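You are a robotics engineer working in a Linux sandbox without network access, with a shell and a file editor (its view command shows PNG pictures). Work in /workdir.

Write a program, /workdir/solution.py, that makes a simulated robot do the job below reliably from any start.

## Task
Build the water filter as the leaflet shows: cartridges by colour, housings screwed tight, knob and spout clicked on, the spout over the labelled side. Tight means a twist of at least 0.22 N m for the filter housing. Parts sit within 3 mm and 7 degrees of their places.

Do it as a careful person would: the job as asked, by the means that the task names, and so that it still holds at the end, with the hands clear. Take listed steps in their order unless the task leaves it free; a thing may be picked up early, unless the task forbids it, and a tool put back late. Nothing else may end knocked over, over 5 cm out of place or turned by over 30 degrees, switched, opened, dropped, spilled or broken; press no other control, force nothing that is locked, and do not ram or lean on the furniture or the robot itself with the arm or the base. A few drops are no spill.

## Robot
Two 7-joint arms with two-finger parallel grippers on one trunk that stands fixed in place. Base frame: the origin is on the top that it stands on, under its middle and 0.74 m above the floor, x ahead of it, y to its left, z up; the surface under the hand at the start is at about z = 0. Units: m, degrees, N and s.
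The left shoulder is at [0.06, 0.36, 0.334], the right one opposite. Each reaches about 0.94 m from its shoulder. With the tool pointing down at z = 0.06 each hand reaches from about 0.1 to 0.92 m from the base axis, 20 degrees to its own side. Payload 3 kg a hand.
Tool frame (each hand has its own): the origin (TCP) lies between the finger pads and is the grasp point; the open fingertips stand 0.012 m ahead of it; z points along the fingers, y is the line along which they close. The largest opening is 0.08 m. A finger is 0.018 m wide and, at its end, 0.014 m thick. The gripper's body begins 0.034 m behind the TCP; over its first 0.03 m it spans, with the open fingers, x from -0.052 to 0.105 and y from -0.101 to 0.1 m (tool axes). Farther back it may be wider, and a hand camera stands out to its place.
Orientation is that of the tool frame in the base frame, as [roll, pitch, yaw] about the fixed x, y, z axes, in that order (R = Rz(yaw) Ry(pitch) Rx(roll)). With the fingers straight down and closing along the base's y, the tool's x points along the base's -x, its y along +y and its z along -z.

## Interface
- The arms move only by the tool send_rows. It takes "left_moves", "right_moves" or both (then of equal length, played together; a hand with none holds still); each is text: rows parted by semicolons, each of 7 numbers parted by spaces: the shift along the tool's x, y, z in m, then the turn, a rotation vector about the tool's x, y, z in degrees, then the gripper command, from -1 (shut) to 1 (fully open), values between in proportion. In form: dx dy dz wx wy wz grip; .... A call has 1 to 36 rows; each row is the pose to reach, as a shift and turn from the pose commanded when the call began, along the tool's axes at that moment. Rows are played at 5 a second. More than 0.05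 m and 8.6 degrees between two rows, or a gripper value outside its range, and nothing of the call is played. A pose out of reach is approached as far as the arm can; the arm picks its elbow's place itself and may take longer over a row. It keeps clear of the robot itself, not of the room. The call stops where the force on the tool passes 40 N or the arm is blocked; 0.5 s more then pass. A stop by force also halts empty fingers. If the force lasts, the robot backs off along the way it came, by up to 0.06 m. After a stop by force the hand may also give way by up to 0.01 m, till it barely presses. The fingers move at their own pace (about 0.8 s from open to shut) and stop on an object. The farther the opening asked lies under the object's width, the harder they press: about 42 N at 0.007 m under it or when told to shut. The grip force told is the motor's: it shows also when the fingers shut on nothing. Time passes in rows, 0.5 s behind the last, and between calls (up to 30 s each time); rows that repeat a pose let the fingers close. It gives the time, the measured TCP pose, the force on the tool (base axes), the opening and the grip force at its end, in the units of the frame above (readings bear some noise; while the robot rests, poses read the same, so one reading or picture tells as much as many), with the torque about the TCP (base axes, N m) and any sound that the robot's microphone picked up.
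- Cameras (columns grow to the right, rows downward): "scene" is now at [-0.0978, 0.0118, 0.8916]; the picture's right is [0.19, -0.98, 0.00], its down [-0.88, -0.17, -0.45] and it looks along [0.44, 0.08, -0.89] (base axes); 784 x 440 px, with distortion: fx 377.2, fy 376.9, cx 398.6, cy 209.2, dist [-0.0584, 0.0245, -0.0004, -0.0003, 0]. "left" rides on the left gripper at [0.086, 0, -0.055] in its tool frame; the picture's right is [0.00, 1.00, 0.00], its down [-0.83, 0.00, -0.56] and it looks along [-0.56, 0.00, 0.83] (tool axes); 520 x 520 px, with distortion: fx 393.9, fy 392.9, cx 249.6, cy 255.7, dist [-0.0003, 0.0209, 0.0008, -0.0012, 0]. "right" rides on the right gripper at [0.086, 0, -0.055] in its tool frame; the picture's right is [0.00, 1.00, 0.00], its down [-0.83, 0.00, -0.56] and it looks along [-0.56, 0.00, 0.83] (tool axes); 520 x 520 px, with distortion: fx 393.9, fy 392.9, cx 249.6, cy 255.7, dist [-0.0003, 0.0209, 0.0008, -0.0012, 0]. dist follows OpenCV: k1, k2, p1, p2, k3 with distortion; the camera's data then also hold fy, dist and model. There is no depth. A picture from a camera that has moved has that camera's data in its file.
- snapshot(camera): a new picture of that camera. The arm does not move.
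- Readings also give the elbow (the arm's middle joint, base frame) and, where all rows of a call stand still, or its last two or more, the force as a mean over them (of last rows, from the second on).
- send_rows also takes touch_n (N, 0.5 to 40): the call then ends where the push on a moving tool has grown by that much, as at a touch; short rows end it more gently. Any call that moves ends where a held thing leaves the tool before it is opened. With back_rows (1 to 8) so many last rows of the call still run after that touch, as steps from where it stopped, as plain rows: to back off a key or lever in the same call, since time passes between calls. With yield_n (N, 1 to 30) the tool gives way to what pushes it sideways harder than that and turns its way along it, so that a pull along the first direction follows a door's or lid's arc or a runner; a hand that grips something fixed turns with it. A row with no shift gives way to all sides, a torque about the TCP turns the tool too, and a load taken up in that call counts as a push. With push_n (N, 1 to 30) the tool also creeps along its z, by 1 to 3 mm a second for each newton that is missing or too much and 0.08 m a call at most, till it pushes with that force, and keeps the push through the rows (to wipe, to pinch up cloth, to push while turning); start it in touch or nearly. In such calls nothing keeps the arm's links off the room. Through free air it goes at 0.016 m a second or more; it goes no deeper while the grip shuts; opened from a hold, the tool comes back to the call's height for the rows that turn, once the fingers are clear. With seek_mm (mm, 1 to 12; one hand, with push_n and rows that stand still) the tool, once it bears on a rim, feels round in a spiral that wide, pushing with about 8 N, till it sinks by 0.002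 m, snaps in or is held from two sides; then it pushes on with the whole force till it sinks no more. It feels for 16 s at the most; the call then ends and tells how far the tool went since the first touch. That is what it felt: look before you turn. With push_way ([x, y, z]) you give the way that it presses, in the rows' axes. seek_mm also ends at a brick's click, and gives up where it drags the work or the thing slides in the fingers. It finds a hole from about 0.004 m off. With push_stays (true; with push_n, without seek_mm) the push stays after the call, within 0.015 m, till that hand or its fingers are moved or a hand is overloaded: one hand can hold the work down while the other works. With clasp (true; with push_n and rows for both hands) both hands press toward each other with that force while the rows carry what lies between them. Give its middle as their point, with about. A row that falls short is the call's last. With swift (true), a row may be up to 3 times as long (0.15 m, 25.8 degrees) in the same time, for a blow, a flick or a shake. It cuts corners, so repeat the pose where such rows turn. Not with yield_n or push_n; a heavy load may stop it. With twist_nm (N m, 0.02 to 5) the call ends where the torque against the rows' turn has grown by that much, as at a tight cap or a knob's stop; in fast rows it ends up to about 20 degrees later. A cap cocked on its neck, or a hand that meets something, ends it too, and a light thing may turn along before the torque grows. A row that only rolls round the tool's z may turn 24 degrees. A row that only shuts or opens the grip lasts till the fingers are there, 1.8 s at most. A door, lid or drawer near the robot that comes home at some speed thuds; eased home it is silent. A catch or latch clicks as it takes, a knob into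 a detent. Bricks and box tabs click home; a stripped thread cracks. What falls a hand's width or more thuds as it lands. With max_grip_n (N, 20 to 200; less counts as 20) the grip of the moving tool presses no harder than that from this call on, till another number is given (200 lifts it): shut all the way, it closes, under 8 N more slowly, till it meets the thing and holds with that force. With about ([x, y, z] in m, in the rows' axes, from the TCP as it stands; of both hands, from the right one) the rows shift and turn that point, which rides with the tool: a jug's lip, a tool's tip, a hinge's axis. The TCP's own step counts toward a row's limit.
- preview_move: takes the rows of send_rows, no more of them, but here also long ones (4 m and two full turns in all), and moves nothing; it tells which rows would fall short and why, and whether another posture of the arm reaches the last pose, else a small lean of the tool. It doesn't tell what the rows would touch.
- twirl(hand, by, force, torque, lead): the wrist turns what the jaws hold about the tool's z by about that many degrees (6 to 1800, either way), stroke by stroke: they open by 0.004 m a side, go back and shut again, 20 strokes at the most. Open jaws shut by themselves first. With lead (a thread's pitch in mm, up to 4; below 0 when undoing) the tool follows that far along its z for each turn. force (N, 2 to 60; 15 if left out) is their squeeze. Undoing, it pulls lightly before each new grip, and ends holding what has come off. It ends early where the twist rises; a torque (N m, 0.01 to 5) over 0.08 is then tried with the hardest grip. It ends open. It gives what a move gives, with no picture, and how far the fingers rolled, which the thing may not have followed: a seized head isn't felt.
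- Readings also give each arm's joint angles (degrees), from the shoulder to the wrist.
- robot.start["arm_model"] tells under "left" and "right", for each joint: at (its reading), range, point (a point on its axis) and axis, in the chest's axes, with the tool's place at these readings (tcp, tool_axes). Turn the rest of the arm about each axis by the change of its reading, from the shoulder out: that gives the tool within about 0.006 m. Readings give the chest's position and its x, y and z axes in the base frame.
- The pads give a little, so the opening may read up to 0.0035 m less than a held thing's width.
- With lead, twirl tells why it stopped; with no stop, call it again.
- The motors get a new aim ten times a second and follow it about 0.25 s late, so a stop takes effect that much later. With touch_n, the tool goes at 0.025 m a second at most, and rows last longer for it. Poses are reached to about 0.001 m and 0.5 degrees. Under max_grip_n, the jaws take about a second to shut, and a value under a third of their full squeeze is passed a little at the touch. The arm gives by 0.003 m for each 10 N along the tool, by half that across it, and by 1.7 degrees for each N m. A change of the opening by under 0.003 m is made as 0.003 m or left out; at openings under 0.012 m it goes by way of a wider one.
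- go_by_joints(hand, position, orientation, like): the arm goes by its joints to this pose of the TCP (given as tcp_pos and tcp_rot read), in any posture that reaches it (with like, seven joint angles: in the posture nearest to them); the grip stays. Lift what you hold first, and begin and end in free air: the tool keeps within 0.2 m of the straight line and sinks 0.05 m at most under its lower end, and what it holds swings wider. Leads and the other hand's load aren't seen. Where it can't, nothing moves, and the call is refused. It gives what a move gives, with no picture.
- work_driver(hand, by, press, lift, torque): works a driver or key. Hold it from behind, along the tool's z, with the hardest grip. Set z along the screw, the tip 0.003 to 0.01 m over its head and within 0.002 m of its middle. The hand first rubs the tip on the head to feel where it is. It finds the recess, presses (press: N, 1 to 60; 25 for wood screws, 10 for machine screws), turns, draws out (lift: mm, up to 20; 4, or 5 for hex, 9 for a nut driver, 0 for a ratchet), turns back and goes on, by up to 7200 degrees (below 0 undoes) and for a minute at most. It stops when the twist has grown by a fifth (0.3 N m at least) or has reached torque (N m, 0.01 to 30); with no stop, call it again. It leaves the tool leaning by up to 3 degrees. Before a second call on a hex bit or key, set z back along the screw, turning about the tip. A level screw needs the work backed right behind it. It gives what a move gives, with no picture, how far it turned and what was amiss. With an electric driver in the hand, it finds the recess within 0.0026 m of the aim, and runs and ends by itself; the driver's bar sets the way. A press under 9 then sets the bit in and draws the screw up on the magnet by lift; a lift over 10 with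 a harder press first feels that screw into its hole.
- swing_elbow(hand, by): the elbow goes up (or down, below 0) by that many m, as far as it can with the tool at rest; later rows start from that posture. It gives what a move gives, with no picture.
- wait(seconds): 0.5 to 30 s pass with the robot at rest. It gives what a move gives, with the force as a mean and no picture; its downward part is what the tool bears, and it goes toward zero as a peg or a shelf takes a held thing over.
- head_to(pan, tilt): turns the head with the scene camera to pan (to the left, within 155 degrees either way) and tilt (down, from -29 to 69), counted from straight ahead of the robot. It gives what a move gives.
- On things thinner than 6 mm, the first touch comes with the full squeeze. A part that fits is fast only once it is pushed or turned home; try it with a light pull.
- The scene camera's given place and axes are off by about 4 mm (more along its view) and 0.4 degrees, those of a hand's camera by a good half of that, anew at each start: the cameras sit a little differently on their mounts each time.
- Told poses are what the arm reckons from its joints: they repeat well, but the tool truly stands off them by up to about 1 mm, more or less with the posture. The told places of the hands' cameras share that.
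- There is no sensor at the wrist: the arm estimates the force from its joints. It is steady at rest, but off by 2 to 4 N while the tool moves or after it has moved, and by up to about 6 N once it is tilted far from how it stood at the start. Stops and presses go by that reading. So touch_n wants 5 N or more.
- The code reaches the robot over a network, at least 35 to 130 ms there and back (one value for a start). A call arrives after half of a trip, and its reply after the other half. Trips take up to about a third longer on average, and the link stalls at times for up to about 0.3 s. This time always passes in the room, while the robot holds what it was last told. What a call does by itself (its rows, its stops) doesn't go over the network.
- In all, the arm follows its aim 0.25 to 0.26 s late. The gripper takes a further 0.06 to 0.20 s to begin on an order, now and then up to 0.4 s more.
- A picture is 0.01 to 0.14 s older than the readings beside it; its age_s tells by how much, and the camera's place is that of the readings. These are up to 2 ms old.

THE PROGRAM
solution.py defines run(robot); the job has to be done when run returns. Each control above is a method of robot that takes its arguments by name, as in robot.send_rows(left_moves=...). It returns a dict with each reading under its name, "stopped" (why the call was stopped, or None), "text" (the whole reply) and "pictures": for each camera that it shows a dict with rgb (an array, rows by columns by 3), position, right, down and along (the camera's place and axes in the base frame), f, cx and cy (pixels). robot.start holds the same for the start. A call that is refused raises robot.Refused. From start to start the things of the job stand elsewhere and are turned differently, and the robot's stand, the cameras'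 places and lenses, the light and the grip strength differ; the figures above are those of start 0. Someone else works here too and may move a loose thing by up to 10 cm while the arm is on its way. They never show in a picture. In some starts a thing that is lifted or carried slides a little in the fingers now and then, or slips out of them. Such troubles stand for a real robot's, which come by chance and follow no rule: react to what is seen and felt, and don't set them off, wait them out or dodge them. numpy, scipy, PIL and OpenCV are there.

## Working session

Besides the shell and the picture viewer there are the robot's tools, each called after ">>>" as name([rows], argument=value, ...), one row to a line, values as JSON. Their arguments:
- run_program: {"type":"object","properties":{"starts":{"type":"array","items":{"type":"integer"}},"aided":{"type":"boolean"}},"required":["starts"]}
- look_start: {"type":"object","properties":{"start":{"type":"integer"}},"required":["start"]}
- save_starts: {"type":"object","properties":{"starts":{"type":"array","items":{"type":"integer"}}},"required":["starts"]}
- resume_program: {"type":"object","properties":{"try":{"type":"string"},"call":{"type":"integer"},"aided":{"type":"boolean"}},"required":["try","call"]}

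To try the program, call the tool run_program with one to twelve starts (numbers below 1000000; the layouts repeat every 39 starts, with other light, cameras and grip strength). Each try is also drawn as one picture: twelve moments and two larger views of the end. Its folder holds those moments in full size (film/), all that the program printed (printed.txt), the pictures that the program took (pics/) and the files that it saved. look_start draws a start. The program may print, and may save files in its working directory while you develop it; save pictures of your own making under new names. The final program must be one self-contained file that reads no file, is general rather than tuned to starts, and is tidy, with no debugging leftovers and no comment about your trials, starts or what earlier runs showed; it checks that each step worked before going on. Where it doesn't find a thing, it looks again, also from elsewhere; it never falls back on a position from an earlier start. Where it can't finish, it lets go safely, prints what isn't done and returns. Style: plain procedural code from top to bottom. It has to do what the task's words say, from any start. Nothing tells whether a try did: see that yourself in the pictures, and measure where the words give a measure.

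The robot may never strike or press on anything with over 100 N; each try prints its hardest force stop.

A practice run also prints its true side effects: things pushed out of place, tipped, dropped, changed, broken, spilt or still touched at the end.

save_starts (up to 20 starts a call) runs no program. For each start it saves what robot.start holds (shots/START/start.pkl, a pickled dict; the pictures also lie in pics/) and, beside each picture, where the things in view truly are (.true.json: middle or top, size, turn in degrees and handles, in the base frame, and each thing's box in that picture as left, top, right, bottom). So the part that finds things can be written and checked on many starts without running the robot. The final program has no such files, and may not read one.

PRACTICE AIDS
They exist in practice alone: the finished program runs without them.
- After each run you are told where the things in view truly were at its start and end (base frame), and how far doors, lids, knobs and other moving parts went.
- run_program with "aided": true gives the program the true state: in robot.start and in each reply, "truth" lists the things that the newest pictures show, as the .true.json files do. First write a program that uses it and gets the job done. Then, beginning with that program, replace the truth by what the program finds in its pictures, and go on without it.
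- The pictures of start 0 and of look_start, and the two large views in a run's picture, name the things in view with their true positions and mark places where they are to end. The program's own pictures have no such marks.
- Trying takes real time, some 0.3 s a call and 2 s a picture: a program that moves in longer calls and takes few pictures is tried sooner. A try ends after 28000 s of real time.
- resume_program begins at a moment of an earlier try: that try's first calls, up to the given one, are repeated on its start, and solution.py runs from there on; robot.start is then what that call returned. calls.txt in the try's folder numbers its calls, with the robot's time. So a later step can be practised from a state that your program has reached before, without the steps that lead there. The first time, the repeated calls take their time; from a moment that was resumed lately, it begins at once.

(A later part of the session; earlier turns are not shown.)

```bash
cd /workdir; cat src/p6.py src/p7.py
```

```text
# ---------------------------------------------------------------------------------- planning
# A hold is a thing's pose in the tool's frame, a grip the tool's pose in the thing's frame.

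def grasp(kind, lean, depth):
    """The hold of a thing taken this far under its top, which leans toward the camera."""
    return turn(Y, -lean) @ turn(X, 180) @ shift(z=depth - SIZE[kind][1])


def slanted_holds(kind):
    foot = SIZE[kind][1] - 0.012
    return [grasp(kind, *way) for way in (
        (25, 0.012), (-25, 0.012), (45, 0.012), (-45, 0.01), (-60, 0.012), (75, 0.012), (90, 0.012), (90, 0.03),
        (90, 0.05), (-90, 0.06), (90, 0.085), (-90, 0.1), (-105, foot), (120, foot), (135, foot))]


ALONG_SPOUT = [*shift(z=np.array([0.085, 0.065, 0.11])), *ARCH @ turn(Y, np.arange(0, 181, 30)) @ shift(-0.035)]
HOLDS = {
    'ring': [shift(0, side * 0.026, FINGERTIP) @ turn(X, 180) for side in (1, -1, 0)],
    'cartridge': [grasp('cartridge', 0, 0.015), *slanted_holds('cartridge')],
    'housing': [grasp('housing', 0, 0.011), *slanted_holds('housing')],
    'knob': [grasp('knob', *way) for way in ((0, 0.003), (20, 0.003), (-20, 0.003), (35, 0.003), (-45, 0.007),
                                             (70, 0.008), (90, 0.01), (160, 0.016), (180, 0.017),
                                             (55, 0.005), (200, 0.017))],
    'spout': [*[turn(Z, yaw) @ turn(Y, 180) @ shift(-0.003, 0, -0.138) for yaw in (0, 180)],
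              *[turn(Z, yaw) @ shift(z=0.0065) @ turn(Y, 90) @ turn(Z, side) @ inverse(frame)
                for yaw in (0, 180) for frame in ALONG_SPOUT for side in (90, -90)]],
}
OPENING = {'nothing': 0, 'ring': 0.014, 'whole ring': 0.072, 'cartridge': 0.053, 'housing': 0.071, 'knob': 0.042, 'spout': 0.028}
SKINS = {kind: skin(SOLIDS[kind], 0.016) for kind in HOLDS}
FINGER_SKINS = {kind: np.minimum(skin(fingers(opening), 0.01), [1, 1, FINGERTIP - 0.002])
                for kind, opening in OPENING.items()}
BODY_SKIN = skin(GRIPPER_BODY, 0.016)
SAFE_HEIGHT = 0.215
NO_SITE = {'cost': np.inf}


def cheapest(sites):
    return min(sites, key=lambda site: site['cost'], default=NO_SITE)


def first_site(sites):
    return next((site for site in sites if site['cost'] < np.inf), NO_SITE)


def gripped(kind, hold):
    """What lies between the fingers: a ring is taken by its wall, or as a whole where that fails."""
    return 'whole ring' if kind == 'ring' and abs(hold[Y, 3]) < 0.012 else kind


def riders(*names):
    return [name for name, thing in things.items() if thing['on'] in names]


def surroundings(*ignored):
    """The table, the wall, what stands beside the table, and the things."""
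    far, right, left = state['table']
    room = [block((-1, 2), (-2, 2), (-1, -0.003)), block((far, 2), (-2, 2), (-1, 2)),
            block((0.1, 2), (-2, right - 0.03), (-1, 0.3)), block((0.1, 2), (left + 0.05, 2), (-1, 0.3))]
    return room + solids_of(all_but(*ignored))


def parked(hand, place):
    """The posture in which an arm leaves most room to the other one, which works at this place."""
    away = place[:2] - [0.06, -0.36 * MIRROR[hand]]
    facing = np.degrees(np.arctan2(MIRROR[hand] * away[Y], away[X])).clip(-30, 80)
    return PARKED + (length(away) < 0.3) * (facing - PARKED[0]) * np.array([1, 0, -1, 0, 0, 0, 0])


def ball_gap(centres, radii, other_centres, other_radii):
    square = ((centres ** 2).sum(-1)[..., None] + (other_centres ** 2).sum(-1)[..., None, :]
              - 2 * centres @ np.swapaxes(other_centres, -1, -2))
    return (np.sqrt(abs(square)) - radii[:, None] - other_radii).min((-1, -2))


def arm_room(hand, posture, solids, other_posture, last_link=7):
    """The room that an arm has to spare from the solids and the robot; below zero is too little."""
    balls, other = arm_balls(hand, posture), arm_balls(OTHER[hand], other_posture)
    moving, outer, inner = BALL_LINK > 2, BALL_LINK > 4, BALL_LINK < 3
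    counted = moving & (BALL_LINK <= last_link)
    return np.min([
        (distance(balls[:, counted], solids) - BALL_RADIUS[counted]).min(1) - 0.008,
        (distance(balls[:, moving], STAND[:2]) - BALL_RADIUS[moving]).min(1) - 0.008,
        ball_gap(balls[:, moving], BALL_RADIUS[moving], other, BALL_RADIUS) - 0.035 + 0.015 * state['daring'],
        ball_gap(balls[:, outer], BALL_RADIUS[outer], balls[:, inner], BALL_RADIUS[inner]) - 0.015 + 0.02 * state['daring'],
        np.minimum(posture - LOWEST, HIGHEST - posture).min(1) * 0.01 - 0.02], 0)


def strain(hand, posture):
    """A cost that favours a high elbow, and joints far from their limits and near where they are."""
    margin = np.minimum(posture - LOWEST, HIGHEST - posture).clip(0)
    return ((0.4 / (margin + 2)).sum(1) + 0.001 * abs(posture[:, 2])
            + 0.0004 * abs(posture - joints(hand)).max(1) + 0.66 - links(hand, posture)[:, 4, Z, 3])


def gripper_room(kind, tools, path, solids, finger_solids):
    """The room that the open gripper has to spare along a path of shifts from each tool pose."""
    room = np.where((abs(tools[:, Z, Y]) < 0.3) & (tools[:, Z, Z] < 0.1), 1.0, -1.0)
    for points, near, margin in ((FINGER_SKINS[kind], finger_solids, 0.002), (BODY_SKIN, solids, 0.009 - 0.004 * state['daring'])):
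        for offset in path:
            if room.max() > 0:
                gaps = distance(apply(tools[room > 0], points) + offset, near + STAND, 0.04)
                room[room > 0] = np.minimum(room[room > 0], gaps.min(1) - margin)
    return room


def turning_room(hand, posture, index, way, tools, room, solids, other):
    """How many degrees the tool can go on from each posture through a circle of poses."""
    free, span = True, 0
    for step in range(1, 12):
        at = (index + way * step) % len(tools)
        posture, arrived = follow(hand, posture, tools[at])
        free = (free & arrived & (room[at] > 0) & (arm_room(hand, posture, solids, other, 6) > 0)
                & (np.minimum(posture - LOWEST, HIGHEST - posture)[:, 6] > 15))
        span = span + free * 360 / len(tools)
    return span


def arm_site(hand, tools, room, solids, rises, enough, aside, screwing=False):
    """The best of these tool poses for an arm to come straight down to, move aside from, and go up.

    A site gives the posture to begin from, at one of the rises that are high enough, and for
    screwing the turn back and ahead.
    """
    other = parked(OTHER[hand], tools[:, :3, 3].mean(0))
    found = [postures(hand, tool) if spare > 0 else np.zeros((0, 7)) for tool, spare in zip(tools, room)]
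    index, low = np.repeat(np.arange(len(tools)), [len(some) for some in found]), np.vstack(found)
    if not len(low):
        return NO_SITE
    whim = state['whim'] * (state['random'].random(len(tools)) + state['random'].random())
    cost = (0.002 / (abs(room) + 0.002) + abs(tools[:, Z, Y]) + whim)[index] + strain(hand, low)
    best = np.argsort(cost)[:400]
    spare = arm_room(hand, low[best], solids, other, 6)
    order = np.argsort(cost[best] + 0.002 / spare.clip(1e-9))[:40]
    index, low, cost, spare = index[best[order]], low[best[order]], cost[best[order]], spare[order]
    back = ahead = 0 * cost
    if screwing:
        back, ahead = (turning_room(hand, low, index, way, tools, room, solids, other) for way in (1, -1))
        cost += 100 / (back + ahead + 1e-9)

    def step(posture, offset):
        posture, arrived = follow(hand, posture, shift(*offset) @ tools[index])
        spare[:] = np.minimum(spare, arm_room(hand, posture, solids, other, 6)) * arrived
        return posture

    site, high, beside = NO_SITE, low, low
    for part in (0.25, 0.5, 0.75, 1) if aside.any() else ():
        beside = step(beside, part * aside)
    for offset, will_do in zip(rises[1:], enough[1:]):
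        if spare.max() <= 0:
            break
        high = step(high, offset)
        if aside.any():
            beside = step(beside, offset + aside)
        free = will_do & (spare > 0) & (arm_room(hand, high, solids, other) > -0.005)
        total = (cost + 0.002 / (spare.clip(0) + 0.003) + 0.5 * strain(hand, high)
                 + 10 * (rises[-1] - offset)[Z] + np.where(free, 0, np.inf))
        best = total.argmin()
        if total[best] < min(site['cost'], 5):
            site = {'cost': total[best], 'hand': hand, 'tool': tools[index[best]], 'above': high[best],
                    'aside': aside, 'other': other, 'back': back[best], 'ahead': ahead[best]}
    return site


def about_thing(site, name, pose, hold):
    if site is NO_SITE:
        return site
    return dict(site, name=name, pose=pose, hold=hold, grip=inverse(pose) @ site['tool'])


def best_site(hand, name, pose, hold, screwing=False, turns=np.arange(0, 360, 15), aside=np.zeros(3),
              on_base=False):
    """The best site for a hand to hold a thing at this pose, and to draw it aside before lifting."""
    kind = things[name]['kind']
    shape, solids = apply(pose, SKINS[kind]), surroundings(name)
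    rises = grid(0, 0, np.linspace(0, 0.1 if screwing else SAFE_HEIGHT - shape[:, Z].min(), 7))
    enough = rises[:, Z] > 0.07
    way_out = np.vstack([rises[1:] + aside, *[part * aside + [0, 0, 0.006] for part in (0.5, 1) if aside.any()]])
    if not screwing:
        above = surroundings(name, *['base', *riders('base')] * on_base)
        if distance(shape + way_out[:, None], above, 0.01).min() < 0.003:
            return NO_SITE
        enough &= distance(shape + aside + rises[:, None], solids, 0.03).min(1) > 0.02
    tools = pose @ turn(Z, turns if kind in SIZE else [0]) @ inverse(hold)
    room = gripper_room(gripped(kind, hold), tools, [*rises[[0, 1, 2, 4, 6]], *way_out[:len(way_out) * aside.any()]],
                        solids, surroundings(name, *['base'] * on_base))
    return about_thing(arm_site(hand, tools, room, solids, rises, enough, aside, screwing), name, pose, hold)


def fitting_site(hand, name, place, hold):
    """The site for fitting a thing; none if it hangs too slanted in the fingers."""
    if hold[Z, Z] > (-0.3 if name == 'knob' else -0.87):
        return NO_SITE
    return best_site(hand, name, things['base']['pose'] @ place, hold, on_base=True)


def holder_site(hand, hold):
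    """A site for standing the spout loosely in a holder from which a hand can take it by its arch."""
    sites, solids = [], surroundings('spout')
    for holder, yaw in itertools.product([name for name in HOLDERS if name in things], range(0, 360, 15)):
        pose = things[holder]['pose'] @ HOLDERS[holder] @ turn(Z, yaw)
        site, tool = best_site(hand, 'spout', pose, hold), pose @ inverse(hold)
        way_back = grid(0, 0, [0, 0.05, 0.1, 0.15]) - 0.03 * tool[:3, Z]
        if site['cost'] < 2 and gripper_room('spout', tool[None], way_back, solids, solids)[0] > 0 and any(best_site(one, 'spout', pose, top)['cost'] < 1.5
                                    for top in HOLDS['spout'][:2] for one in HANDS):
            sites.append(dict(site, holder=holder))
    return cheapest(sites)


def resting_stances(kind, upright):
    """The ways to put a thing down; a knob may be let go slanted, and tips over by itself."""
    if kind == 'knob':
        tipping = shift(z=0.026) @ turn(Y, 22 if upright else 112) @ shift(z=-0.01)
        return np.array([np.eye(4)] * upright + list(turn(Z, np.arange(0, 360, 90)) @ tipping))
    if kind == 'spout':
        ways = [shift(z=0.009) @ turn(X, side) @ shift(z=-0.08) for side in (90, -90)] + [np.eye(4)]
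        return turn(Z, np.arange(0, 360, 45))[:, None] @ ways
    return np.eye(4)[None] if upright else turn(Z, np.arange(0, 360, 90)) @ lying(kind)[0]


def resting_site(hand, name, hold, place, upright):
    """A site in free room on the table, upright only where a hand can take the thing on from there."""
    kind = things[name]['kind']
    if kind == 'spout' and upright:
        return holder_site(hand, hold)
    table = surroundings(*things)
    stances = [stance for stance in resting_stances(kind, upright).reshape(-1, 4, 4) if gripper_room(
        gripped(kind, hold), stance @ turn(Z, np.array([0, 180])) @ inverse(hold), [[0.4, 0, 0]], table, table).max() > 0]
    goes_on = stances and upright and place is not None
    takers = [(one, top) for top in HOLDS[kind][:2] for one in HANDS
              if goes_on and fitting_site(one, name, place, top)['cost'] < np.inf]
    far, right, left = state['table']
    spots = grid(np.arange(0.2, far - 0.12, 0.03), np.arange(right + 0.1, left - 0.1, 0.03), 0)
    solids = solids_of(all_but(name)) + STAND
    room = np.min([distance(spots + [0, 0, z], solids, 0.1 if upright else 0.2) for z in (0.02, 0.12)], 0)
    goal = (things['base']['pose'] @ (place if goes_on else np.eye(4)))[:3, 3]
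    cost = (0.3 * length(spots - goal) + 0.3 * length(spots - middle_of(name)) - 3 * room
            + abs(length(spots - [0.06, -0.36 * MIRROR[hand], 0]) - 0.45))
    cost[room < (0.055 if upright else 0.09)] = np.inf
    for _ in range(10):
        if cost.min() < np.inf:
            spot = spots[cost.argmin()]
            cost[length(spots - spot) < 0.08] = np.inf
            for stance in stances:
                site = best_site(hand, name, shift(*spot) @ stance, hold)
                if site['cost'] < 2 and (not goes_on or any(best_site(one, name, shift(*spot), top)['cost'] < 1.5
                                                            for one, top in takers)):
                    return site
    return NO_SITE


def picking_site(names, place):
    """Choose one of the things, a hand and a hold: to fit it at once, or else to put it better."""
    for asides in (np.zeros((1, 3)), circles((0.035, 0), (0.07, 0), count=8)):
        picks, best = [], NO_SITE
        for name in sorted(names, key=lambda name: round(tilt_of(things[name]['pose']) / 90)):
            for hold, hand in itertools.product(HOLDS[things[name]['kind']], HANDS):
                if best['cost'] > 1.2 or best['hold'] is hold:
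                    site = first_site(best_site(hand, name, things[name]['pose'], hold, aside=aside)
                                      for aside in asides)
                    if site['cost'] < np.inf:
                        picks.append(site)
                        more = (fitting_site(hand, name, place, hold)['cost'] + 3 * (1 + hold[Z, Z])
                                + 2 * (hold is HOLDS['ring'][2]))
                        best = cheapest([best, dict(site, cost=site['cost'] + more, easy=site['cost'] < 1.6)])
            if best.get('easy'):
                return best
        for upright, site in itertools.product((True, False), sorted(picks, key=lambda site: site['cost'])):
            if upright or (best is NO_SITE and tilt_of(site['pose']) > 45):
                if resting_site(site['hand'], site['name'], site['hold'], place, upright)['cost'] < np.inf:
                    return site
        if best is not NO_SITE:
            return best
    return NO_SITE


def shoves(name):
    """Sites for pushing a thing with the shut fingers: a ring from inside, others from behind."""
    pose, kind, middle = things[name]['pose'], kind_of(name), middle_of(name)
    shape, solids, with_it = apply(pose, SKINS[kind]), surroundings(name), surroundings()
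    around, rises = solids[1:] + STAND, grid(0, 0, np.linspace(0, 0.18, 7))
    rolls = kind != 'ring' and tilt_of(pose) > 45
    axis = np.degrees(np.arctan2(pose[Y, Z], pose[X, Z]))
    for yaw in range(0, 360, 90 if rolls else 30):
        frame = shift(*middle) @ turn(Z, axis + yaw)
        way, lengthwise = frame[:3, X], rolls and yaw % 180 == 0
        behind = 0 if kind == 'ring' else ((middle - shape) @ way).max() + 0.019
        height = FINGERTIP + (0.4 * SIZE[kind][0] if lengthwise else 0)
        starts = frame @ shift(-behind, np.array([0, -1, 1]) * (0.03 if rolls and not lengthwise else 0.007), height)
        leans = turn(Y, np.array([0, 20, -20, 40, 60]))[:, None] @ turn(X, 180)
        tools = (starts[:, None, None, None] @ turn(Z, np.arange(0, 360, 15))[:, None, None] @ leans).reshape(-1, 4, 4)
        room = gripper_room('nothing', tools, rises, with_it, with_it)
        for far in np.arange(0.03, 0.19, 0.03):
            aside = (far + 0.007) * way
            tools, room = tools[room > 0], room[room > 0]
            gaps = distance(shape + far * way + [0, 0, 0.003], around)
            if not len(tools) or gaps.min() < -0.002:
                break
            room = np.minimum(room, gripper_room('nothing', tools, [aside - 0.015 * way, aside], solids, solids))
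            ending = np.minimum(room, gripper_room('nothing', tools, rises + aside, solids, solids))
            site = cheapest(arm_site(hand, tools, ending, solids, rises, rises[:, Z] > 0.07, aside) for hand in HANDS)
            if site is not NO_SITE:
                yield about_thing(dict(site, shoved=shift(*far * way) @ pose, room=gaps.mean()), name, pose, None)


def shoving_site(names, place):
    """A site for pushing one of the things to where a hand can take it, or at least to more room."""
    low = [name for name in names if kind_of(name) in SIZE and middle_of(name)[Z] < 0.05]
    sites = sorted((site for name in low for site in shoves(name)),
                   key=lambda site: 0.03 * site['cost'] + 0.1 * length(site['aside']) - site['room'])
    for site in sites[:12]:
        things[site['name']]['pose'] = site['shoved']
        taken = picking_site([site['name']], place) is not NO_SITE
        things[site['name']]['pose'] = site['pose']
        if taken:
            return site
    return first_site(sites)


def screwing_site(name):
    site = NO_SITE
    for hold in HOLDS['housing'][:3]:
        if site['cost'] > 1.8:
            site = cheapest([site] + [best_site(hand, name, things[name]['pose'], hold, True, on_base=True)
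                                      for hand in HANDS])
    return site


def route(hand, goal):
    """Postures between which the arm, with its load, can go straight to the goal."""
    load = state['load'] if state['load'] and state['load']['hand'] == hand else None
    solids = surroundings(*[load['name']] if load else [])
    start, other, random = joints(hand), joints(OTHER[hand]), state['random']

    def room(posture):
        spare = arm_room(hand, posture, solids, other)
        if load:
            shape = apply(tool_at(hand, posture) @ load['hold'], SKINS[things[load['name']]['kind']])
            inner = BALL_LINK < 5
            spare = np.min([
                spare, distance(shape, solids + STAND).min(1) - 0.015,
                ball_gap(arm_balls(hand, posture)[:, inner], BALL_RADIUS[inner], shape, 0.015),
                ball_gap(arm_balls(OTHER[hand], other), BALL_RADIUS, shape, 0.015)], 0)
        return spare

    def passable(first, second):
        steps = np.arange(int(abs(first - second).max() / 2) + 3)
        spare = room(np.linspace(first, second, len(steps)))
        need = np.minimum(spare[0] + 0.001 * steps, spare[-1] + 0.001 * steps[::-1])
        return (spare > np.minimum(need - 0.004, 0.008)).all()

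    def way_out(posture):
        trail = [posture]
        for _ in range(8):
            near = trail[-1] + random.normal(0, 5, (30, 7))
            trail.append(near[room(near).argmax()])
        return trail

    if passable(start, goal):
        return [goal]
    for _ in range(6):
        first, last = way_out(start), way_out(goal)
        middles = np.vstack([np.linspace(start, goal, 100), np.linspace(first[-1], last[-1], 100),
                             np.linspace(first[-1], OVERHEAD, 100), np.linspace(last[-1], OVERHEAD, 100)])
        middles += random.normal(0, 1, middles.shape) * random.uniform(3, 30, (len(middles), 1))
        nodes = np.vstack([start, goal, first[2::2], last[2::2], middles[room(middles) > 0.025]])
        tight = 0.06 - room(nodes).clip(0, 0.06)
        cost = length(nodes[:, None] - nodes) ** 1.2 * (1 + 10 * (tight[:, None] + tight)) + 60
        for _ in range(100):
            before = dijkstra(cost, indices=1, return_predecessors=True)[1]
            path = [0]
            while before[path[-1]] >= 0:
                path.append(before[path[-1]])
            blocked = next(((a, b) for a, b in zip(path, path[1:]) if not passable(nodes[a], nodes[b])), None)
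            if blocked:
                cost[blocked] = cost[blocked[::-1]] = np.inf
            elif path[-1] == 1:
                return nodes[path[1:]]
    raise Trouble('the arm has no free way')


# ---------------------------------------------------------------------------------- looking round

LOOSE = ['leaflet', 'housing 1', 'housing 2', 'housing 3', 'blue cartridge', 'black cartridge',
         'beige cartridge', 'knob', 'board', 'ring 1', 'ring 2', 'ring 3', 'spout']


def travel(hand, posture):
    if abs(joints(hand) - posture).max() > 3:
        for waypoint in route(hand, posture):
            swing(hand, waypoint)


def refit(views, name, spread, least=0.33):
    """Measure a thing near where it is expected; tell whether it is there."""
    pose, share = best_fit(views, name, spread)
    if share > least:
        carry(name, pose)
    return share > least


def locate(views, name, spread):
    """Measure a thing that has to be where it is expected, if the pictures show that place."""
    thing = things[name]
    shown = sum(len(outline_points(view, thing['kind'], thing['pose'], solids_of(all_but(name)))[0])
                for view in views)
    if shown > (120 if name in HOLDERS else 30) and not refit(views, name, spread):
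        if name not in HOLDERS:
            lose(name)
        raise Trouble(f'the {name} is not where it was')


def check_all(views):
    """Find the base, and forget the loose things that are no longer where they were."""
    held = [state['load']['name']] if state['load'] else []
    hand_views = [view for view in views if view['camera'] != 'scene']
    for view in views:
        view.pop('free', None)
        hide(view, view['robot'] + solids_of(held))
    state['table'] = table_limits(views)
    if not ('base' in things and refit(hand_views, 'base', 0.003)):
        for pose, _ in level_places(views, 'base'):
            things.setdefault('base', {'kind': 'base', 'pose': pose, 'on': None})
            carry('base', pose)
        if not ('base' in things and refit(hand_views, 'base', 0.006)):
            return False
    base = things['base']['pose']
    for view in views:
        if view['camera'] == 'scene':
            view['pose'] = view['pose'] @ fit([view], 'base', base, base, np.zeros(6), solids_of(all_but('base')),
                                              [0.003, 0.003, 0.004, 0.4, 0.4, 0.4])[1]
    for name in all_but('base', *riders('base'), *held):
        if not refit(views, name, 0.003, 0.45 if kind_of(name) in SIZE else 0.33):
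            lose(name)
    return True


def find_all(views):
    """Search for the things whose places are not known; tell whether all were found."""
    for view in views:
        del view['free']
        hide(view, view['robot'] + solids_of(all_but('board', *riders('board'))))
    for name in LOOSE:
        if name not in things:
            find(views, name)
        if name in things:
            for view in views:
                hide(view, solids_of(riders(name) if name == 'board' else [name]))
    return all(name in things for name in LOOSE)


def survey():
    """Look over the table from above, and from the sides too if something is missing or has fallen."""
    for hand in sorted(HANDS, key=lambda hand: tool_pose(hand)[Z, 3]):
        travel(hand, OVERHEAD)
    views = [take_picture(camera) for camera in (*HANDS, 'scene')]
    if check_all(views) and set(state['lost']) <= set(things) and find_all(views):
        return
    for hand in HANDS:
        travel(OTHER[hand], PARKED)
        for posture in ASIDE:
            travel(hand, posture + state['whim'] * state['random'].uniform(-1, 1, 7) * [0, 0, 0, 0, 20, 20, 60])
            views.append(take_picture(hand))
    if not check_all(views):
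        raise Trouble('the base is not to be seen')
    find_all(views)
    note('survey', [name for name in LOOSE if name not in things], [(name, 0) for name in state['lost']])


def calibrate(hand):
    """Find how a hand's camera sits on its mount, from pictures of the base taken all round."""
    middle, views = things['base']['pose'][:3, 3], []
    travel(OTHER[hand], PARKED)
    for quarter, height in enumerate((0.3, 0.24, 0.3, 0.24)):
        tools = (shift(*middle) @ turn(Z, 90 * quarter + np.array([0, 25, -25]))
                 @ shift(0.67 * height - 0.073, 0, height) @ turn(X, 180))
        found = np.vstack([postures(hand, tool) for tool in tools])
        if len(found):
            found = found[arm_room(hand, found, surroundings(), PARKED) > 0.015]
        if len(found):
            travel(hand, found[strain(hand, found).argmin()])
            views.append(take_picture(hand))
    base = things['base']['pose']
    _, mount, share = fit(views, 'base', base, base, [0.004, 0.004, 0, 0, 0, 1], solids_of(all_but('base')),
                          [0.002, 0.002, 0.003, 0.25, 0.25, 0.25])
    note('mount', hand, len(views), share, as_motion(mount))
    if share > 0.4:
        state['mount'][hand] = mount
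    return views


def read_labels(views):
    """The colours of the labels, neck by neck."""
    def likeness(colour, x):
        label = apply(things['base']['pose'], grid(np.linspace(x - 0.01, x + 0.01, 5), -0.036, 0.036))
        return sum(sample(view, view['maps'][colour], label).sum() for view in views)

    return max(itertools.permutations(COLOURS), key=lambda order: sum(map(likeness, order, NECKS)))
```

```bash
cd /workdir; cat src/p8.py
```

```text
# ---------------------------------------------------------------------------------- handling

THREAD, PITCH = 0.009, 0.003
WIDTHS = {'ring': (0.003, 0.008), 'whole ring': (0.02, 0.06), 'cartridge': (0.032, 0.04), 'housing': (0.048, 0.06),
          'knob': (0.022, 0.03), 'spout': (0.006, 0.013)}


def go_to(site):
    hand = site['hand']
    travel(OTHER[hand], site['other'])
    travel(hand, site['above'])
    state['ceiling'][hand] = tool_pose(hand)[Z, 3]


def let_go():
    load, state['load'] = state['load'], None
    set_fingers(load['hand'], load['opening'])


def rise(hand):
    """Go straight up to where the hand came down from; a load that is caught is left behind."""
    load = state['load']
    if tool_pose(hand)[Z, 3] < state['ceiling'][hand] - 0.005:
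        if slide(hand, at_height(tool_pose(hand), state['ceiling'][hand]), 0.1):
            if load and load['hand'] == hand:
                let_go()
                lose(load['name'])
            raise Trouble('the hand met something on its way up')
    state['ceiling'][hand] = 0


def come_down(hand, goal, height, tip=np.zeros(3)):
    """Go sideways till over the goal, then straight down to this height over it."""
    reach(hand, at_height(goal, tool_pose(hand)[Z, 3]), tip=tip)
    if tool_pose(hand)[Z, 3] > goal[Z, 3] + height + 0.003:
        reach(hand, shift(z=height) @ goal, 0.08, tip=tip)


def approach(site):
    """Bring the fingers down to a thing, measuring it from above and from close by.

    Tells whether they got there; they do not if the thing lies otherwise than the site supposes.
    """
    hand, name = site['hand'], site['name']
    thing, shape, views = things[name], SKINS[kind_of(name)], []
    go_to(site)
    for spread in (0.005,) if in_holder(name) else (0.005, 0.002):
        views = views[:name in state['lost']] + [take_picture(hand)]
        if in_holder(name) and thing['on']:
            locate(views, thing['on'], 0.004)
        locate(views, name, spread)
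        if length(apply(thing['pose'], shape) - apply(site['pose'], shape)).max() > 0.014 - 1.4 * spread:
            rise(hand)
            return False
        goal = thing['pose'] @ site['grip']
        come_down(hand, goal, 0.05)
    slide(hand, shift(z=0.003) @ goal, 0.025, touch_n=8)
    note('down', hand, goal, name)
    if tool_pose(hand)[Z, 3] > goal[Z, 3] + 0.006:
        lose(name)
        raise Trouble(f'the fingers met something over the {name}')
    lower_to_touch(hand, goal, 8)
    return True


def shove(site):
    """Push a thing along with the shut fingers, and look where it went."""
    hand, aside = site['hand'], site['aside']
    set_fingers(hand, 0, max_grip_n=20)
    if approach(site):
        slide(hand, shift(*aside) @ tool_pose(hand), 0.025, touch_n=10)
        note('peek', hand, site['name'])
        slide(hand, shift(*-0.004 * aside / length(aside)) @ tool_pose(hand), 0.025)
        lose(site['name'])
        recover()


def pick(site):
    """Take a thing and lift it."""
    hand, name = site['hand'], site['name']
    thing, kind = things[name], kind_of(name)
    part = gripped(kind, site['hold'])
    set_fingers(hand, OPENING[part])
    if not approach(site):
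        return
    set_fingers(hand, 0.045 if part == 'whole ring' else 0, max_grip_n=20 if kind == 'ring' else 200)
    gap = reading(hand, 'finger_gap')
    note('grip', hand, name)
    if not WIDTHS[part][0] < gap < WIDTHS[part][1]:
        set_fingers(hand, OPENING[part])
        lose(name)
        raise Trouble(f'the fingers missed the {name}')
    state['load'] = {'hand': hand, 'name': name, 'gap': gap, 'hold': site['hold'], 'tries': 0,
                     'opening': 0.012 if part == 'ring' else OPENING[part]}
    thing['on'] = None
    if in_holder(name):
        plug = thing['pose'] @ shift(z=0.01)
        upright = plug @ turn(Y, -SPOUT_LEAN - 0.5) @ inverse(plug) @ tool_pose(hand)
        slide(hand, upright, 0.015)
        slide(hand, shift(z=0.03) @ upright, 0.03)
    elif site['aside'].any():
        slide(hand, shift(*site['aside'][:2], 0.006) @ tool_pose(hand), 0.04)
    rise(hand)


def measure_load(view):
    """See how the thing sits in the fingers; tell whether it was made out."""
    load = state['load']
    name, tool = load['name'], tool_pose(load['hand'])
    kind = kind_of(name)
    pose, pivot, hiding = tool @ load['hold'], tool @ shift(z=0.005), solids_of(all_but(name))
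    if kind == 'spout' and load['hold'][Z, Z] > -0.87:
        return True
    if kind == 'spout':
        fits = [fit([view], 'collar', pivot @ turn(Y, angle) @ inverse(pivot) @ pose, pivot,
                    [0, 0.0005, 0, 0.5, 0.7, 0], hiding) for angle in (0, *np.arange(-19, 20, 2))]
    else:
        fits = [fit([view], kind, pose, pivot, [0.002 * more, 0.0005, 0.002 * more,
                                                4 if kind == 'ring' else 0.5, 2 * more, 0.5], hiding)
                for more in (1, 3)]
    pose, _, share = max(fits, key=lambda found: found[2] + 0.08 * (found is fits[0]))
    note('hold', name, pose, share, fits)
    if share > 0.33:
        load['hold'], things[name]['pose'] = inverse(tool) @ pose, pose
    return share > 0.33


def tool_goal(site, pose):
    """Where the tool has to go to give the load this pose, as it now sits in the fingers."""
    return pose @ site['grip'] @ site['hold'] @ inverse(state['load']['hold'])


def bring(site, place):
    """Carry the load over its place on the base, measuring both; gives the tool's goal."""
    hand, load = site['hand'], state['load']
    go_to(site)
    for spread in (0.005, 0.002):
        view = take_picture(hand)
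        if not measure_load(view):
            raise Trouble(f'the {load["name"]} has turned in the fingers')
        locate([view], 'base', spread)
        goal = tool_goal(site, things['base']['pose'] @ place)
        come_down(hand, goal, 0.032, load['hold'][:3, 3])
    return goal


def press(hand, force, rows, **options):
    play(hand, [np.zeros(6)] * rows, push_n=force, push_way=(-tool_pose(hand)[Z, :3]).tolist(), **options)


def settle(hand, goal):
    """Lower the load into its seat, feeling round for it if it lands on a rim."""
    for width in (0, 3, 6):
        if width:
            press(hand, 8, 4, seek_mm=width)
            note('seek', hand, 0)
            goal = at_height(tool_pose(hand), goal[Z, 3])
        if width or not slide(hand, shift(z=0.004) @ goal, 0.02, touch_n=7):
            slide(hand, shift(z=-0.008) @ goal, 0.01, touch_n=7)
        high = tool_pose(hand)[Z, 3] - goal[Z, 3]
        note('touch', hand, high)
        if high < 0.004:
            break
    if not -0.0065 < high < 0.004:
        raise Trouble(f'the {state["load"]["name"]} does not go into its seat')


def put_down(site):
    """Set the load down on the table, or the spout into a holder, to take it in another way."""
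    hand, name, holder = site['hand'], site['name'], site.get('holder')
    go_to(site)
    measured = measure_load(take_picture(hand))
    goal = tool_goal(site, site['pose'])
    come_down(hand, goal, 0.015 if measured and not holder else 0.03, state['load']['hold'][:3, 3])
    if holder:
        settle(hand, goal)
    else:
        lower_to_touch(hand, shift(z=-0.006) @ goal, 5)
    note('peek', hand, name)
    let_go()
    if holder and site['hold'][Z, Z] > -0.87:
        slide(hand, tool_pose(hand) @ shift(z=-0.03), 0.03)
    things[name].update(pose=site['pose'] @ turn(Y, SPOUT_LEAN * bool(holder)),
                        on='board' if holder == 'board' else None)
    state['lost'].pop(name, None)
    rise(hand)
    note('peek', hand, name)
    if not measured or tilt_of(site['pose']) > 5:
        lose(name)
        survey()


def click(hand):
    """Push the load home till it snaps."""
    for force in (22, 27, 30, 30):
        press(hand, force, 6)
        note('push', hand, force / 1000)
        if heard('snap', 'click'):
            return
    slide(hand, shift(z=-0.002) @ tool_pose(hand), 0.005)
    note('push', hand, 0)
    if not heard('snap', 'click'):
        raise Trouble(f'the {state["load"]["name"]} does not click home')


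def mark_fitted(name, place):
    things[name].update(pose=things['base']['pose'] @ place, on='base')
    state['lost'].pop(name, None)
    state['load'] = None


def fit_part(site, place):
    """Fit the load at its place on the base."""
    hand, name, load = site['hand'], site['name'], state['load']
    kind = kind_of(name)
    goal = bring(site, place)
    note('over', hand, name, place)
    if kind == 'ring':
        come_down(hand, goal, 0.018, load['hold'][:3, 3])
    else:
        settle(hand, shift(z={'cartridge': 0, 'housing': THREAD}.get(kind, 0.002)) @ goal)
    if kind in ('knob', 'spout'):
        click(hand)
    mark_fitted(name, place)
    if kind in ('knob', 'spout'):
        press(hand, 2, 5)
    set_fingers(hand, load['opening'])
    rise(hand)
    note('fitted', hand, name, place)


def put_aside(place):
    """Put the load down, upright if that can be done."""
    load = state['load']
    site = first_site(resting_site(load['hand'], load['name'], load['hold'], place, upright)
                      for upright in ((True, False) if load['tries'] < 5 else (False, True)))
    if site is NO_SITE:
        raise Trouble(f'there is no room to put the {load["name"]} down')
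    put_down(site)


def take(names, place):
    """Pick one of these things up: with the usual margins, with narrower ones, or after a shove."""
    for daring, plan, act in ((0, picking_site, pick), (1, picking_site, pick), (1, shoving_site, shove)):
        state['daring'] = daring
        site = plan(names, place)
        if site is not NO_SITE:
            return act(site)
    raise Trouble('no hand can take the part' if names else 'the part is not to be seen')


def install(names, place):
    """Get one of these things to a place on the base, by way of the table if need be; tell which."""
    for _ in range(14):
        load = state['load']
        if load:
            load['tries'] += 1
            site = fitting_site(load['hand'], load['name'], place, load['hold']) if load['tries'] < 3 else NO_SITE
            if site is NO_SITE:
                load['tries'] = max(load['tries'], 3)
                put_aside(place)
            else:
                fit_part(site, place)
            continue
        known = [name for name in names if name in things]
        for name in known:
            there = length((things[name]['pose'] - things['base']['pose'] @ place)[:2, 3]) < 0.02
            if there and (things[name]['on'] == 'base' or kind_of(name) == 'ring'):
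                mark_fitted(name, place)
                return name
        loose = [name for name in known if things[name]['on'] != 'base']
        take(loose, place)
    raise Trouble('the part could not be brought to its place')


def high_side(view, name):
    """The direction in which a ring rides up on its neck, or None if it lies flat in its seat."""
    seat, hiding = things[name]['pose'], solids_of(all_but(name))
    flat = fit([view], 'ring', seat, seat, [0.001, 0.001, 0, 0, 0, 0], hiding)[2]
    fits = [fit([view], 'ring', shift(z=0.015) @ seat, seat, [0.004, 0.004, 0, 0, 0, 0], hiding)]
    for way, off in itertools.product(range(0, 360, 45), (0.001, 0.01)):
        low_side = seat @ turn(Z, way) @ shift(-0.026 - off)
        fits.append(fit([view], 'ring', low_side @ turn(Y, -17) @ shift(0.026), low_side,
                        [0.002, 0.001, 0, 2.5, 3, 0], hiding))
    pose, _, share = max(fits, key=lambda found: found[2])
    note('seat', name, pose, share, flat)
    if max(flat, share) < 0.5:
        lose(name)
        raise Trouble(f'the {name} is not on its neck')
    if flat < min(share, 0.8):
        wall = apply(inverse(seat) @ pose, circles((0.026, 0)))
        high = wall[np.argmin(length(wall[:, :2]) - 0.3 * wall[:, Z])]
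        return np.degrees(np.arctan2(high[Y], high[X]))


def seat_ring(name):
    """See that a ring lies flat round its neck; if not, centre it and press its high side down."""
    over = shift(z=FINGERTIP + 0.005) @ turn(X, 180)
    site = cheapest(best_site(hand, name, things[name]['pose'], over, on_base=True) for hand in HANDS)
    for _ in range(5):
        if site is NO_SITE:
            break
        go_to(site)
        view = take_picture(site['hand'])
        locate([view], 'base', 0.002)
        way = high_side(view, name)
        if way is None:
            return
        across = things[name]['pose'] @ turn(Z, way)
        site = cheapest(best_site(hand, name, across, over, turns=np.array([75, 90, 105, 255, 270, 285]),
                                  on_base=True) for hand in HANDS)
        if site is not NO_SITE:
            smooth_ring(site)
    raise Trouble(f'the {name} does not lie in its seat')


def smooth_ring(site):
    """Close the fingers round a ring, then run one of them down the neck on its high side."""
    hand, name = site['hand'], site['name']
    before = things[name]['pose']
    set_fingers(hand, 0.08)
    go_to(site)
    locate([take_picture(hand)], 'base', 0.002)
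    across = things[name]['pose'] @ inverse(before) @ site['pose']
    come_down(hand, across @ site['grip'], 0.03)
    lower_to_touch(hand, across @ shift(z=-0.0035) @ site['grip'])
    note('push', hand, 0)
    set_fingers(hand, 0.055, max_grip_n=20)
    note('push', hand, 0)
    set_fingers(hand, 0.062)
    for inward, height in ((0, 0.022), (0.01, 0.022), (0.009, 0.012), (0.006, 0.012)):
        slide(hand, across @ shift(-inward, 0, height) @ site['grip'], 0.03)
        note('push', hand, height)
    lower_to_touch(hand, across @ shift(-0.006) @ site['grip'], 10)
    note('push', hand, 0)
    rise(hand)


def twist(hand, axis, degrees, step, lead=0.0, **options):
    """Turn the tool about an upright axis, clockwise from above; tell how far it went."""
    start = tool_pose(hand)
    up, point = start[Z, :3], (inverse(start) @ axis)[:3, 3]
    angles = np.linspace(0, degrees, int(np.ceil(abs(degrees) / step)) + 1)[1:37]
    point = point - up * (point @ up)
    stopped = play(hand, [np.r_[-up * lead * a / 360, -up * a] for a in angles], about=point.tolist(), **options)
    done = -as_motion(tool_pose(hand) @ inverse(start))[5]
    return (done + 40 * np.sign(degrees)) % (360 * np.sign(degrees)) - 40 * np.sign(degrees), stopped


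def screw(name):
    """Screw a housing down until it is tight."""
    site = screwing_site(name)
    if site['cost'] == np.inf:
        raise Trouble(f'no hand can turn the {name}')
    hand, housing = site['hand'], things[name]
    set_fingers(hand, OPENING['housing'])
    go_to(site)
    locate([take_picture(hand)], 'base', 0.004)
    housing.setdefault('turned', 0)
    step = 24 if site['hold'][Z, Z] < -0.99 else 8
    span = min(site['back'] + site['ahead'], 315, 36 * step)

    def grip_pose():
        return shift(z=max(THREAD - PITCH * housing['turned'] / 360, 0)) @ housing['pose'] @ site['grip']

    come_down(hand, grip_pose(), 0.03)
    if slide(hand, grip_pose(), 0.025, touch_n=8):
        raise Trouble(f'the fingers met something over the {name}')
    back = min(site['back'], span)
    first = housing['pose'] @ turn(Z, back) @ site['grip']
    for _ in range(25):
        twist(hand, housing['pose'], -back, step)
        reach(hand, at_height(first, grip_pose()[Z, 3]), within=0.001)
        set_fingers(hand, 0, max_grip_n=25)
        if not WIDTHS['housing'][0] < reading(hand, 'finger_gap') < WIDTHS['housing'][1]:
            set_fingers(hand, OPENING['housing'])
            lose(name)
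            raise Trouble(f'the {name} is not on its neck')
        back, stopped = 0, None
        while back < span - 10 and not stopped:
            fast = 360 * THREAD / PITCH - 45 - housing['turned']
            done, stopped = twist(hand, housing['pose'], min(span - back, fast if fast > 10 else 72),
                                  step if fast > 10 else 2, PITCH, twist_nm=0.7 if fast > 10 else 0.4)
            back, housing['turned'] = back + done, housing['turned'] + done
            note('twist', hand, name, done, stopped)
        tight = stopped and housing['turned'] > 1000
        if tight:
            twist(hand, housing['pose'], 3, 1)
            note('twist', hand, name, 0, 'more')
        set_fingers(hand, OPENING['housing'])
        if tight:
            return rise(hand)
    raise Trouble(f'the {name} does not get tight')


# ---------------------------------------------------------------------------------- the job

def recover():
    for hand in HANDS:
        if state['grip'][hand] == -1 and not (state['load'] and state['load']['hand'] == hand):
            set_fingers(hand, min(reading(hand, 'finger_gap') + 0.014, 0.08))
        rise(hand)
    survey()


def persist(step, *arguments):
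    """Try a step until it works, looking afresh after each trouble; tell whether it did."""
    for attempt in range(7):
        state['whim'], state['daring'] = 0.15 * min(attempt, 3), int(attempt > 2)
        try:
            if attempt:
                recover()
            step(*arguments)
            return True
        except (Trouble, state['robot'].Refused) as trouble:
            print(f'Trouble: {trouble}')
    return False


def prepare():
    for hand in HANDS:
        if tool_pose(hand)[Z, 3] < 0.42:
            slide(hand, at_height(tool_pose(hand), 0.43))
    call('head_to', pan=0, tilt=63)
    survey()
    state['colours'] = read_labels([view for hand in HANDS for view in calibrate(hand)])
    note('colours', state['colours'])
    survey()


def do_ring(neck):
    seat_ring(install(['ring 1', 'ring 2', 'ring 3'], shift(NECKS[neck], 0, 0.037)))


def do_cartridge():
    """Fit one more cartridge, after a new look at the bare rings if something has fallen."""
    necks = {f'{colour} cartridge': neck for neck, colour in enumerate(state['colours'])}
    places = {name: shift(NECKS[neck], 0, 0.037) for name, neck in necks.items() if name not in riders('base')}
    if state['shaken'] and (not state['load'] or state['load']['name'] not in places):
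        for name in places:
            do_ring(necks[name])
        state['shaken'] = False
    if state['load']:
        install([state['load']['name']], places[state['load']['name']])
    elif places:
        name = next((name for name in places if name in things and picking_site([name], places[name]) is not NO_SITE),
                    next(iter(places)))
        install([name], places[name])


def do_housing(neck):
    screw(install(['housing 1', 'housing 2', 'housing 3'], shift(NECKS[neck], 0, 0.042)))


def withdraw():
    if state['load']:
        put_aside(None)
    for hand in sorted(HANDS, key=lambda hand: tool_pose(hand)[Z, 3]):
        travel(hand, PARKED)


STEPS = [('find the parts', prepare),
         *[(f'ring {neck + 1}', do_ring, neck) for neck in range(3)],
         *[(f'cartridge {count + 1}', do_cartridge) for count in range(3)],
         *[(f'tight housing {neck + 1}', do_housing, neck) for neck in range(3)],
         ('knob', install, ['knob'], shift(STEM, 0, 0.045)),
         ('spout', install, ['spout'], shift(SOCKET, 0, 0.042) @ turn(Z, -90))]


def run(robot):
    things.clear()
    state.update(robot=robot, reply=robot.start, grip=dict.fromkeys(HANDS, 1.0), load=None, lost={},
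                 wood={}, mount={}, ceiling=dict.fromkeys(HANDS, 0), table=(1, -1, 1), whim=0, daring=0, shaken=False,
                 random=np.random.default_rng(0))
    steps = list(STEPS)
    while steps and persist(*steps[0][1:]):
        steps.pop(0)
    persist(withdraw)
    print('Not done: ' + ', '.join(step[0] for step in steps) if steps else 'The filter is built.')
```

```bash
cd /workdir; for s in 80 81 82; do echo == $s; grep -n -m12 -E "grip|WHOLE|left the|down" runs/028_start$s/log.txt | cut -c1-220 | head -8; done; grep SHOVED runs/028_*/log.txt | cut -c1-240
```

```text
== 80
48:35 t69 down [0.4 -0.3 3.3] z 0.0363 F [-1.7, 0.3, 1.2] M [-0.11, -0.36, -0.03] gap 0.072 0.1
49:37 t72 grip left ring 1 z 0.0329 F [-1.6, 1.0, 2.9] M [-0.2, -0.21, 0.01] gap 0.0445 1.2
50:38 t74 PRINT Trouble: the ring 1 left the fingers
95:61 t120 down [0.0 0.5 3.2] z 0.0362 F [1.8, 1.0, 1.2] M [-0.04, 0.36, 0.15] gap 0.0145 0.3
96:63 t121 grip right ring 1 z 0.0330 F [2.6, 0.4, 1.5] M [-0.07, 0.42, 0.16] gap 0.0048 35.8
97:64 t121    >> send_rows ['heard: thud', 'stopped in row 9 (right hand): the held thing left the tool; the commanded pose is now the measured one']
98:64 t124 PRINT Trouble: the ring 1 left the fingers
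143:89 t169 down [-0.5 -0.3 2.9] z 0.0359 F [1.8, 0.7, 0.9] M [-0.11, 0.2, 0.33] gap 0.0141 0.0
== 81
48:41 t87 down [-0.1 0.4 3.0] z 0.0360 F [0.1, 1.9, 2.1] M [-0.16, 0.07, 0.16] gap 0.0721 0.0
49:43 t90 grip left ring 1 z 0.0326 F [-1.4, 2.5, 4.2] M [-0.15, -0.03, 0.05] gap 0.0445 0.4
50:44 t92 PRINT Trouble: the ring 1 left the fingers
95:68 t139 down [-0.3 0.5 3.0] z 0.0360 F [1.2, -0.6, 0.4] M [-0.03, 0.18, 0.07] gap 0.0139 0.0
96:70 t142 grip right ring 1 z 0.0338 F [0.4, -0.6, -0.7] M [0.01, 0.15, 0.04] gap 0.0051 22.7
122:111 t207 down [0.3 0.1 3.1] z 0.0446 F [1.0, -0.4, 1.4] M [-0.01, -0.01, 0.0] gap 0.0 2.3
169:141 t279 down [0.3 -0.8 2.5] z 0.0995 F [1.8, 0.2, 1.3] M [0.01, 0.19, -0.1] gap 0.053 0.0
170:143 t282 grip right beige cartridge z 0.0974 F [2.0, -0.3, 1.6] M [0.05, 0.09, -0.04] gap 0.0354 36.0
== 82
48:41 t84 down [0.3 -0.4 2.5] z 0.0355 F [-0.7, 1.8, -1.2] M [0.15, 0.01, -0.15] gap 0.0719 0.1
49:43 t88 grip right ring 1 z 0.0334 F [-0.3, 0.5, 0.1] M [0.18, 0.02, -0.11] gap 0.0433 1.2
50:44 t91 PRINT Trouble: the ring 1 left the fingers
95:68 t135 down [0.3 0.7 2.4] z 0.0358 F [-1.3, -0.4, -1.0] M [0.05, -0.09, -0.09] gap 0.0136 0.1
96:70 t137 grip left ring 1 z 0.0335 F [-2.0, 0.0, -1.0] M [-0.14, -0.18, -0.03] gap 0.0048 43.9
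122:110 t199 down [-0.1 -0.1 3.1] z 0.0446 F [-0.7, 1.1, -0.1] M [-0.08, -0.11, 0.0] gap 0.0 20.6
169:142 t274 down [0.1 0.1 3.2] z 0.1002 F [0.6, 0.9, -1.2] M [0.14, 0.21, 0.12] gap 0.053 0.0
170:144 t276 grip right beige cartridge z 0.0969 F [-0.9, 0.7, -1.2] M [0.1, 0.1, -0.01] gap 0.035 43.9
runs/028_start80/log.txt:140 t247 SHOVED housing 3 aside [48.5 84.0 0.0] axis [0. 0. 1.] miss [76.8 -23.2 -36.5] axis now [0.2238 0.9746 0.    ]
runs/028_start80/log.txt:204 t394 SHOVED beige cartridge aside [-3.8 -66.9 0.0] axis [0.0562 0.9984 0.    ] miss [-0.1 3.9 0.0] axis now [0.0443 0.999  0.    ]
runs/028_start80/log.txt:236 t474 SHOVED knob aside [-58.0 -33.5 0.0] axis [0. 0. 1.] miss [-4.9 -4.8 0.0] axis now [0. 0. 1.]
runs/028_start81/log.txt:132 t238 SHOVED housing 3 aside [38.4 89.1 0.0] axis [ 0.9182 -0.3962 -0.    ] miss [-1.7 -8.5 0.0] axis now [ 0.9083 -0.4183 -0.    ]
runs/028_start81/log.txt:197 t395 SHOVED beige cartridge aside [13.7 65.6 0.0] axis [0.205  0.9788 0.    ] miss [1.0 -2.6 0.0] axis now [0.2087 0.978  0.    ]
runs/028_start81/log.txt:227 t474 SHOVED knob aside [58.0 -33.5 0.0] axis [0. 0. 1.] miss [-12.9 34.2 0.0] axis now [0. 0. 1.]
runs/028_start82/log.txt:132 t232 SHOVED housing 3 aside [25.6 -93.6 0.0] axis [0.9646 0.2637 0.    ] miss [10.2 38.6 0.0] axis now [0.3757 0.9267 0.    ]
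runs/028_start82/log.txt:198 t387 SHOVED beige cartridge aside [-87.5 41.9 0.0] axis [0.432  0.9018 0.0075] miss [8.7 17.5 0.7] axis now [0.6491 0.7606 0.008 ]
runs/028_start82/log.txt:228 t458 SHOVED knob aside [-58.0 33.5 0.0] axis [0. 0. 1.] miss [-2.5 -17.5 0.0] axis now [0. 0. 1.]
runs/028_start84/log.txt:136 t234 SHOVED housing 3 aside [50.7 43.8 0.0] axis [0.7563 0.6542 0.    ] miss [-5.4 3.1 -0.9] axis now [0.7364 0.6765 0.0047]
runs/028_start84/log.txt:200 t392 SHOVED beige cartridge aside [34.6 -57.4 0.0] axis [0.8566 0.5159 0.    ] miss [7.6 -12.4 0.0] axis now [0.8563 0.5165 0.    ]
runs/028_start84/log.txt:231 t468 SHOVED knob aside [48.5 -84.0 0.0] axis [0. 0. 1.] miss [3.5 -3.1 0.0] axis now [0. 0. 1.]
runs/028_start85/log.txt:118 t218 SHOVED housing 3 aside [101.0 77.1 0.0] axis [ 0.6068 -0.7949 -0.    ] miss [12.1 7.1 0.0] axis now [ 0.5811 -0.8139 -0.    ]
runs/028_start86/log.txt:116 t205 SHOVED housing 3 aside [-8.9 66.4 0.0] axis [-0.9912 -0.1324 -0.    ] miss [-3.1 19.0 0.0] axis now [-0.9888 -0.1493 -0.    ]
runs/028_start86/log.txt:180 t369 SHOVED beige cartridge aside [-91.6 -88.0 0.0] axis [0.721  0.6929 0.    ] miss [4.6 0.7 0.0] axis now [0.7082 0.706  0.    ]
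runs/028_start86/log.txt:212 t452 SHOVED knob aside [-110.0 63.5 0.0] axis [0. 0. 1.] miss [2.0 0.4 0.0] axis now [0. 0. 1.]
runs/028_start87/log.txt:134 t242 SHOVED housing 3 aside [51.2 43.2 0.0] axis [0.764  0.6452 0.    ] miss [0.6 -4.4 -0.8] axis now [-0.8356 -0.5491  0.0184]
runs/028_start87/log.txt:197 t403 SHOVED beige cartridge aside [-118.0 47.1 0.0] axis [-0.9288  0.3706  0.    ] miss [-2.1 4.3 0.0] axis now [-0.9188  0.3947  0.    ]
runs/028_start87/log.txt:227 t480 SHOVED knob aside [67.0 0.0 0.0] axis [0. 0. 1.] miss [-2.6 1.2 0.0] axis now [0. 0. 1.]
```

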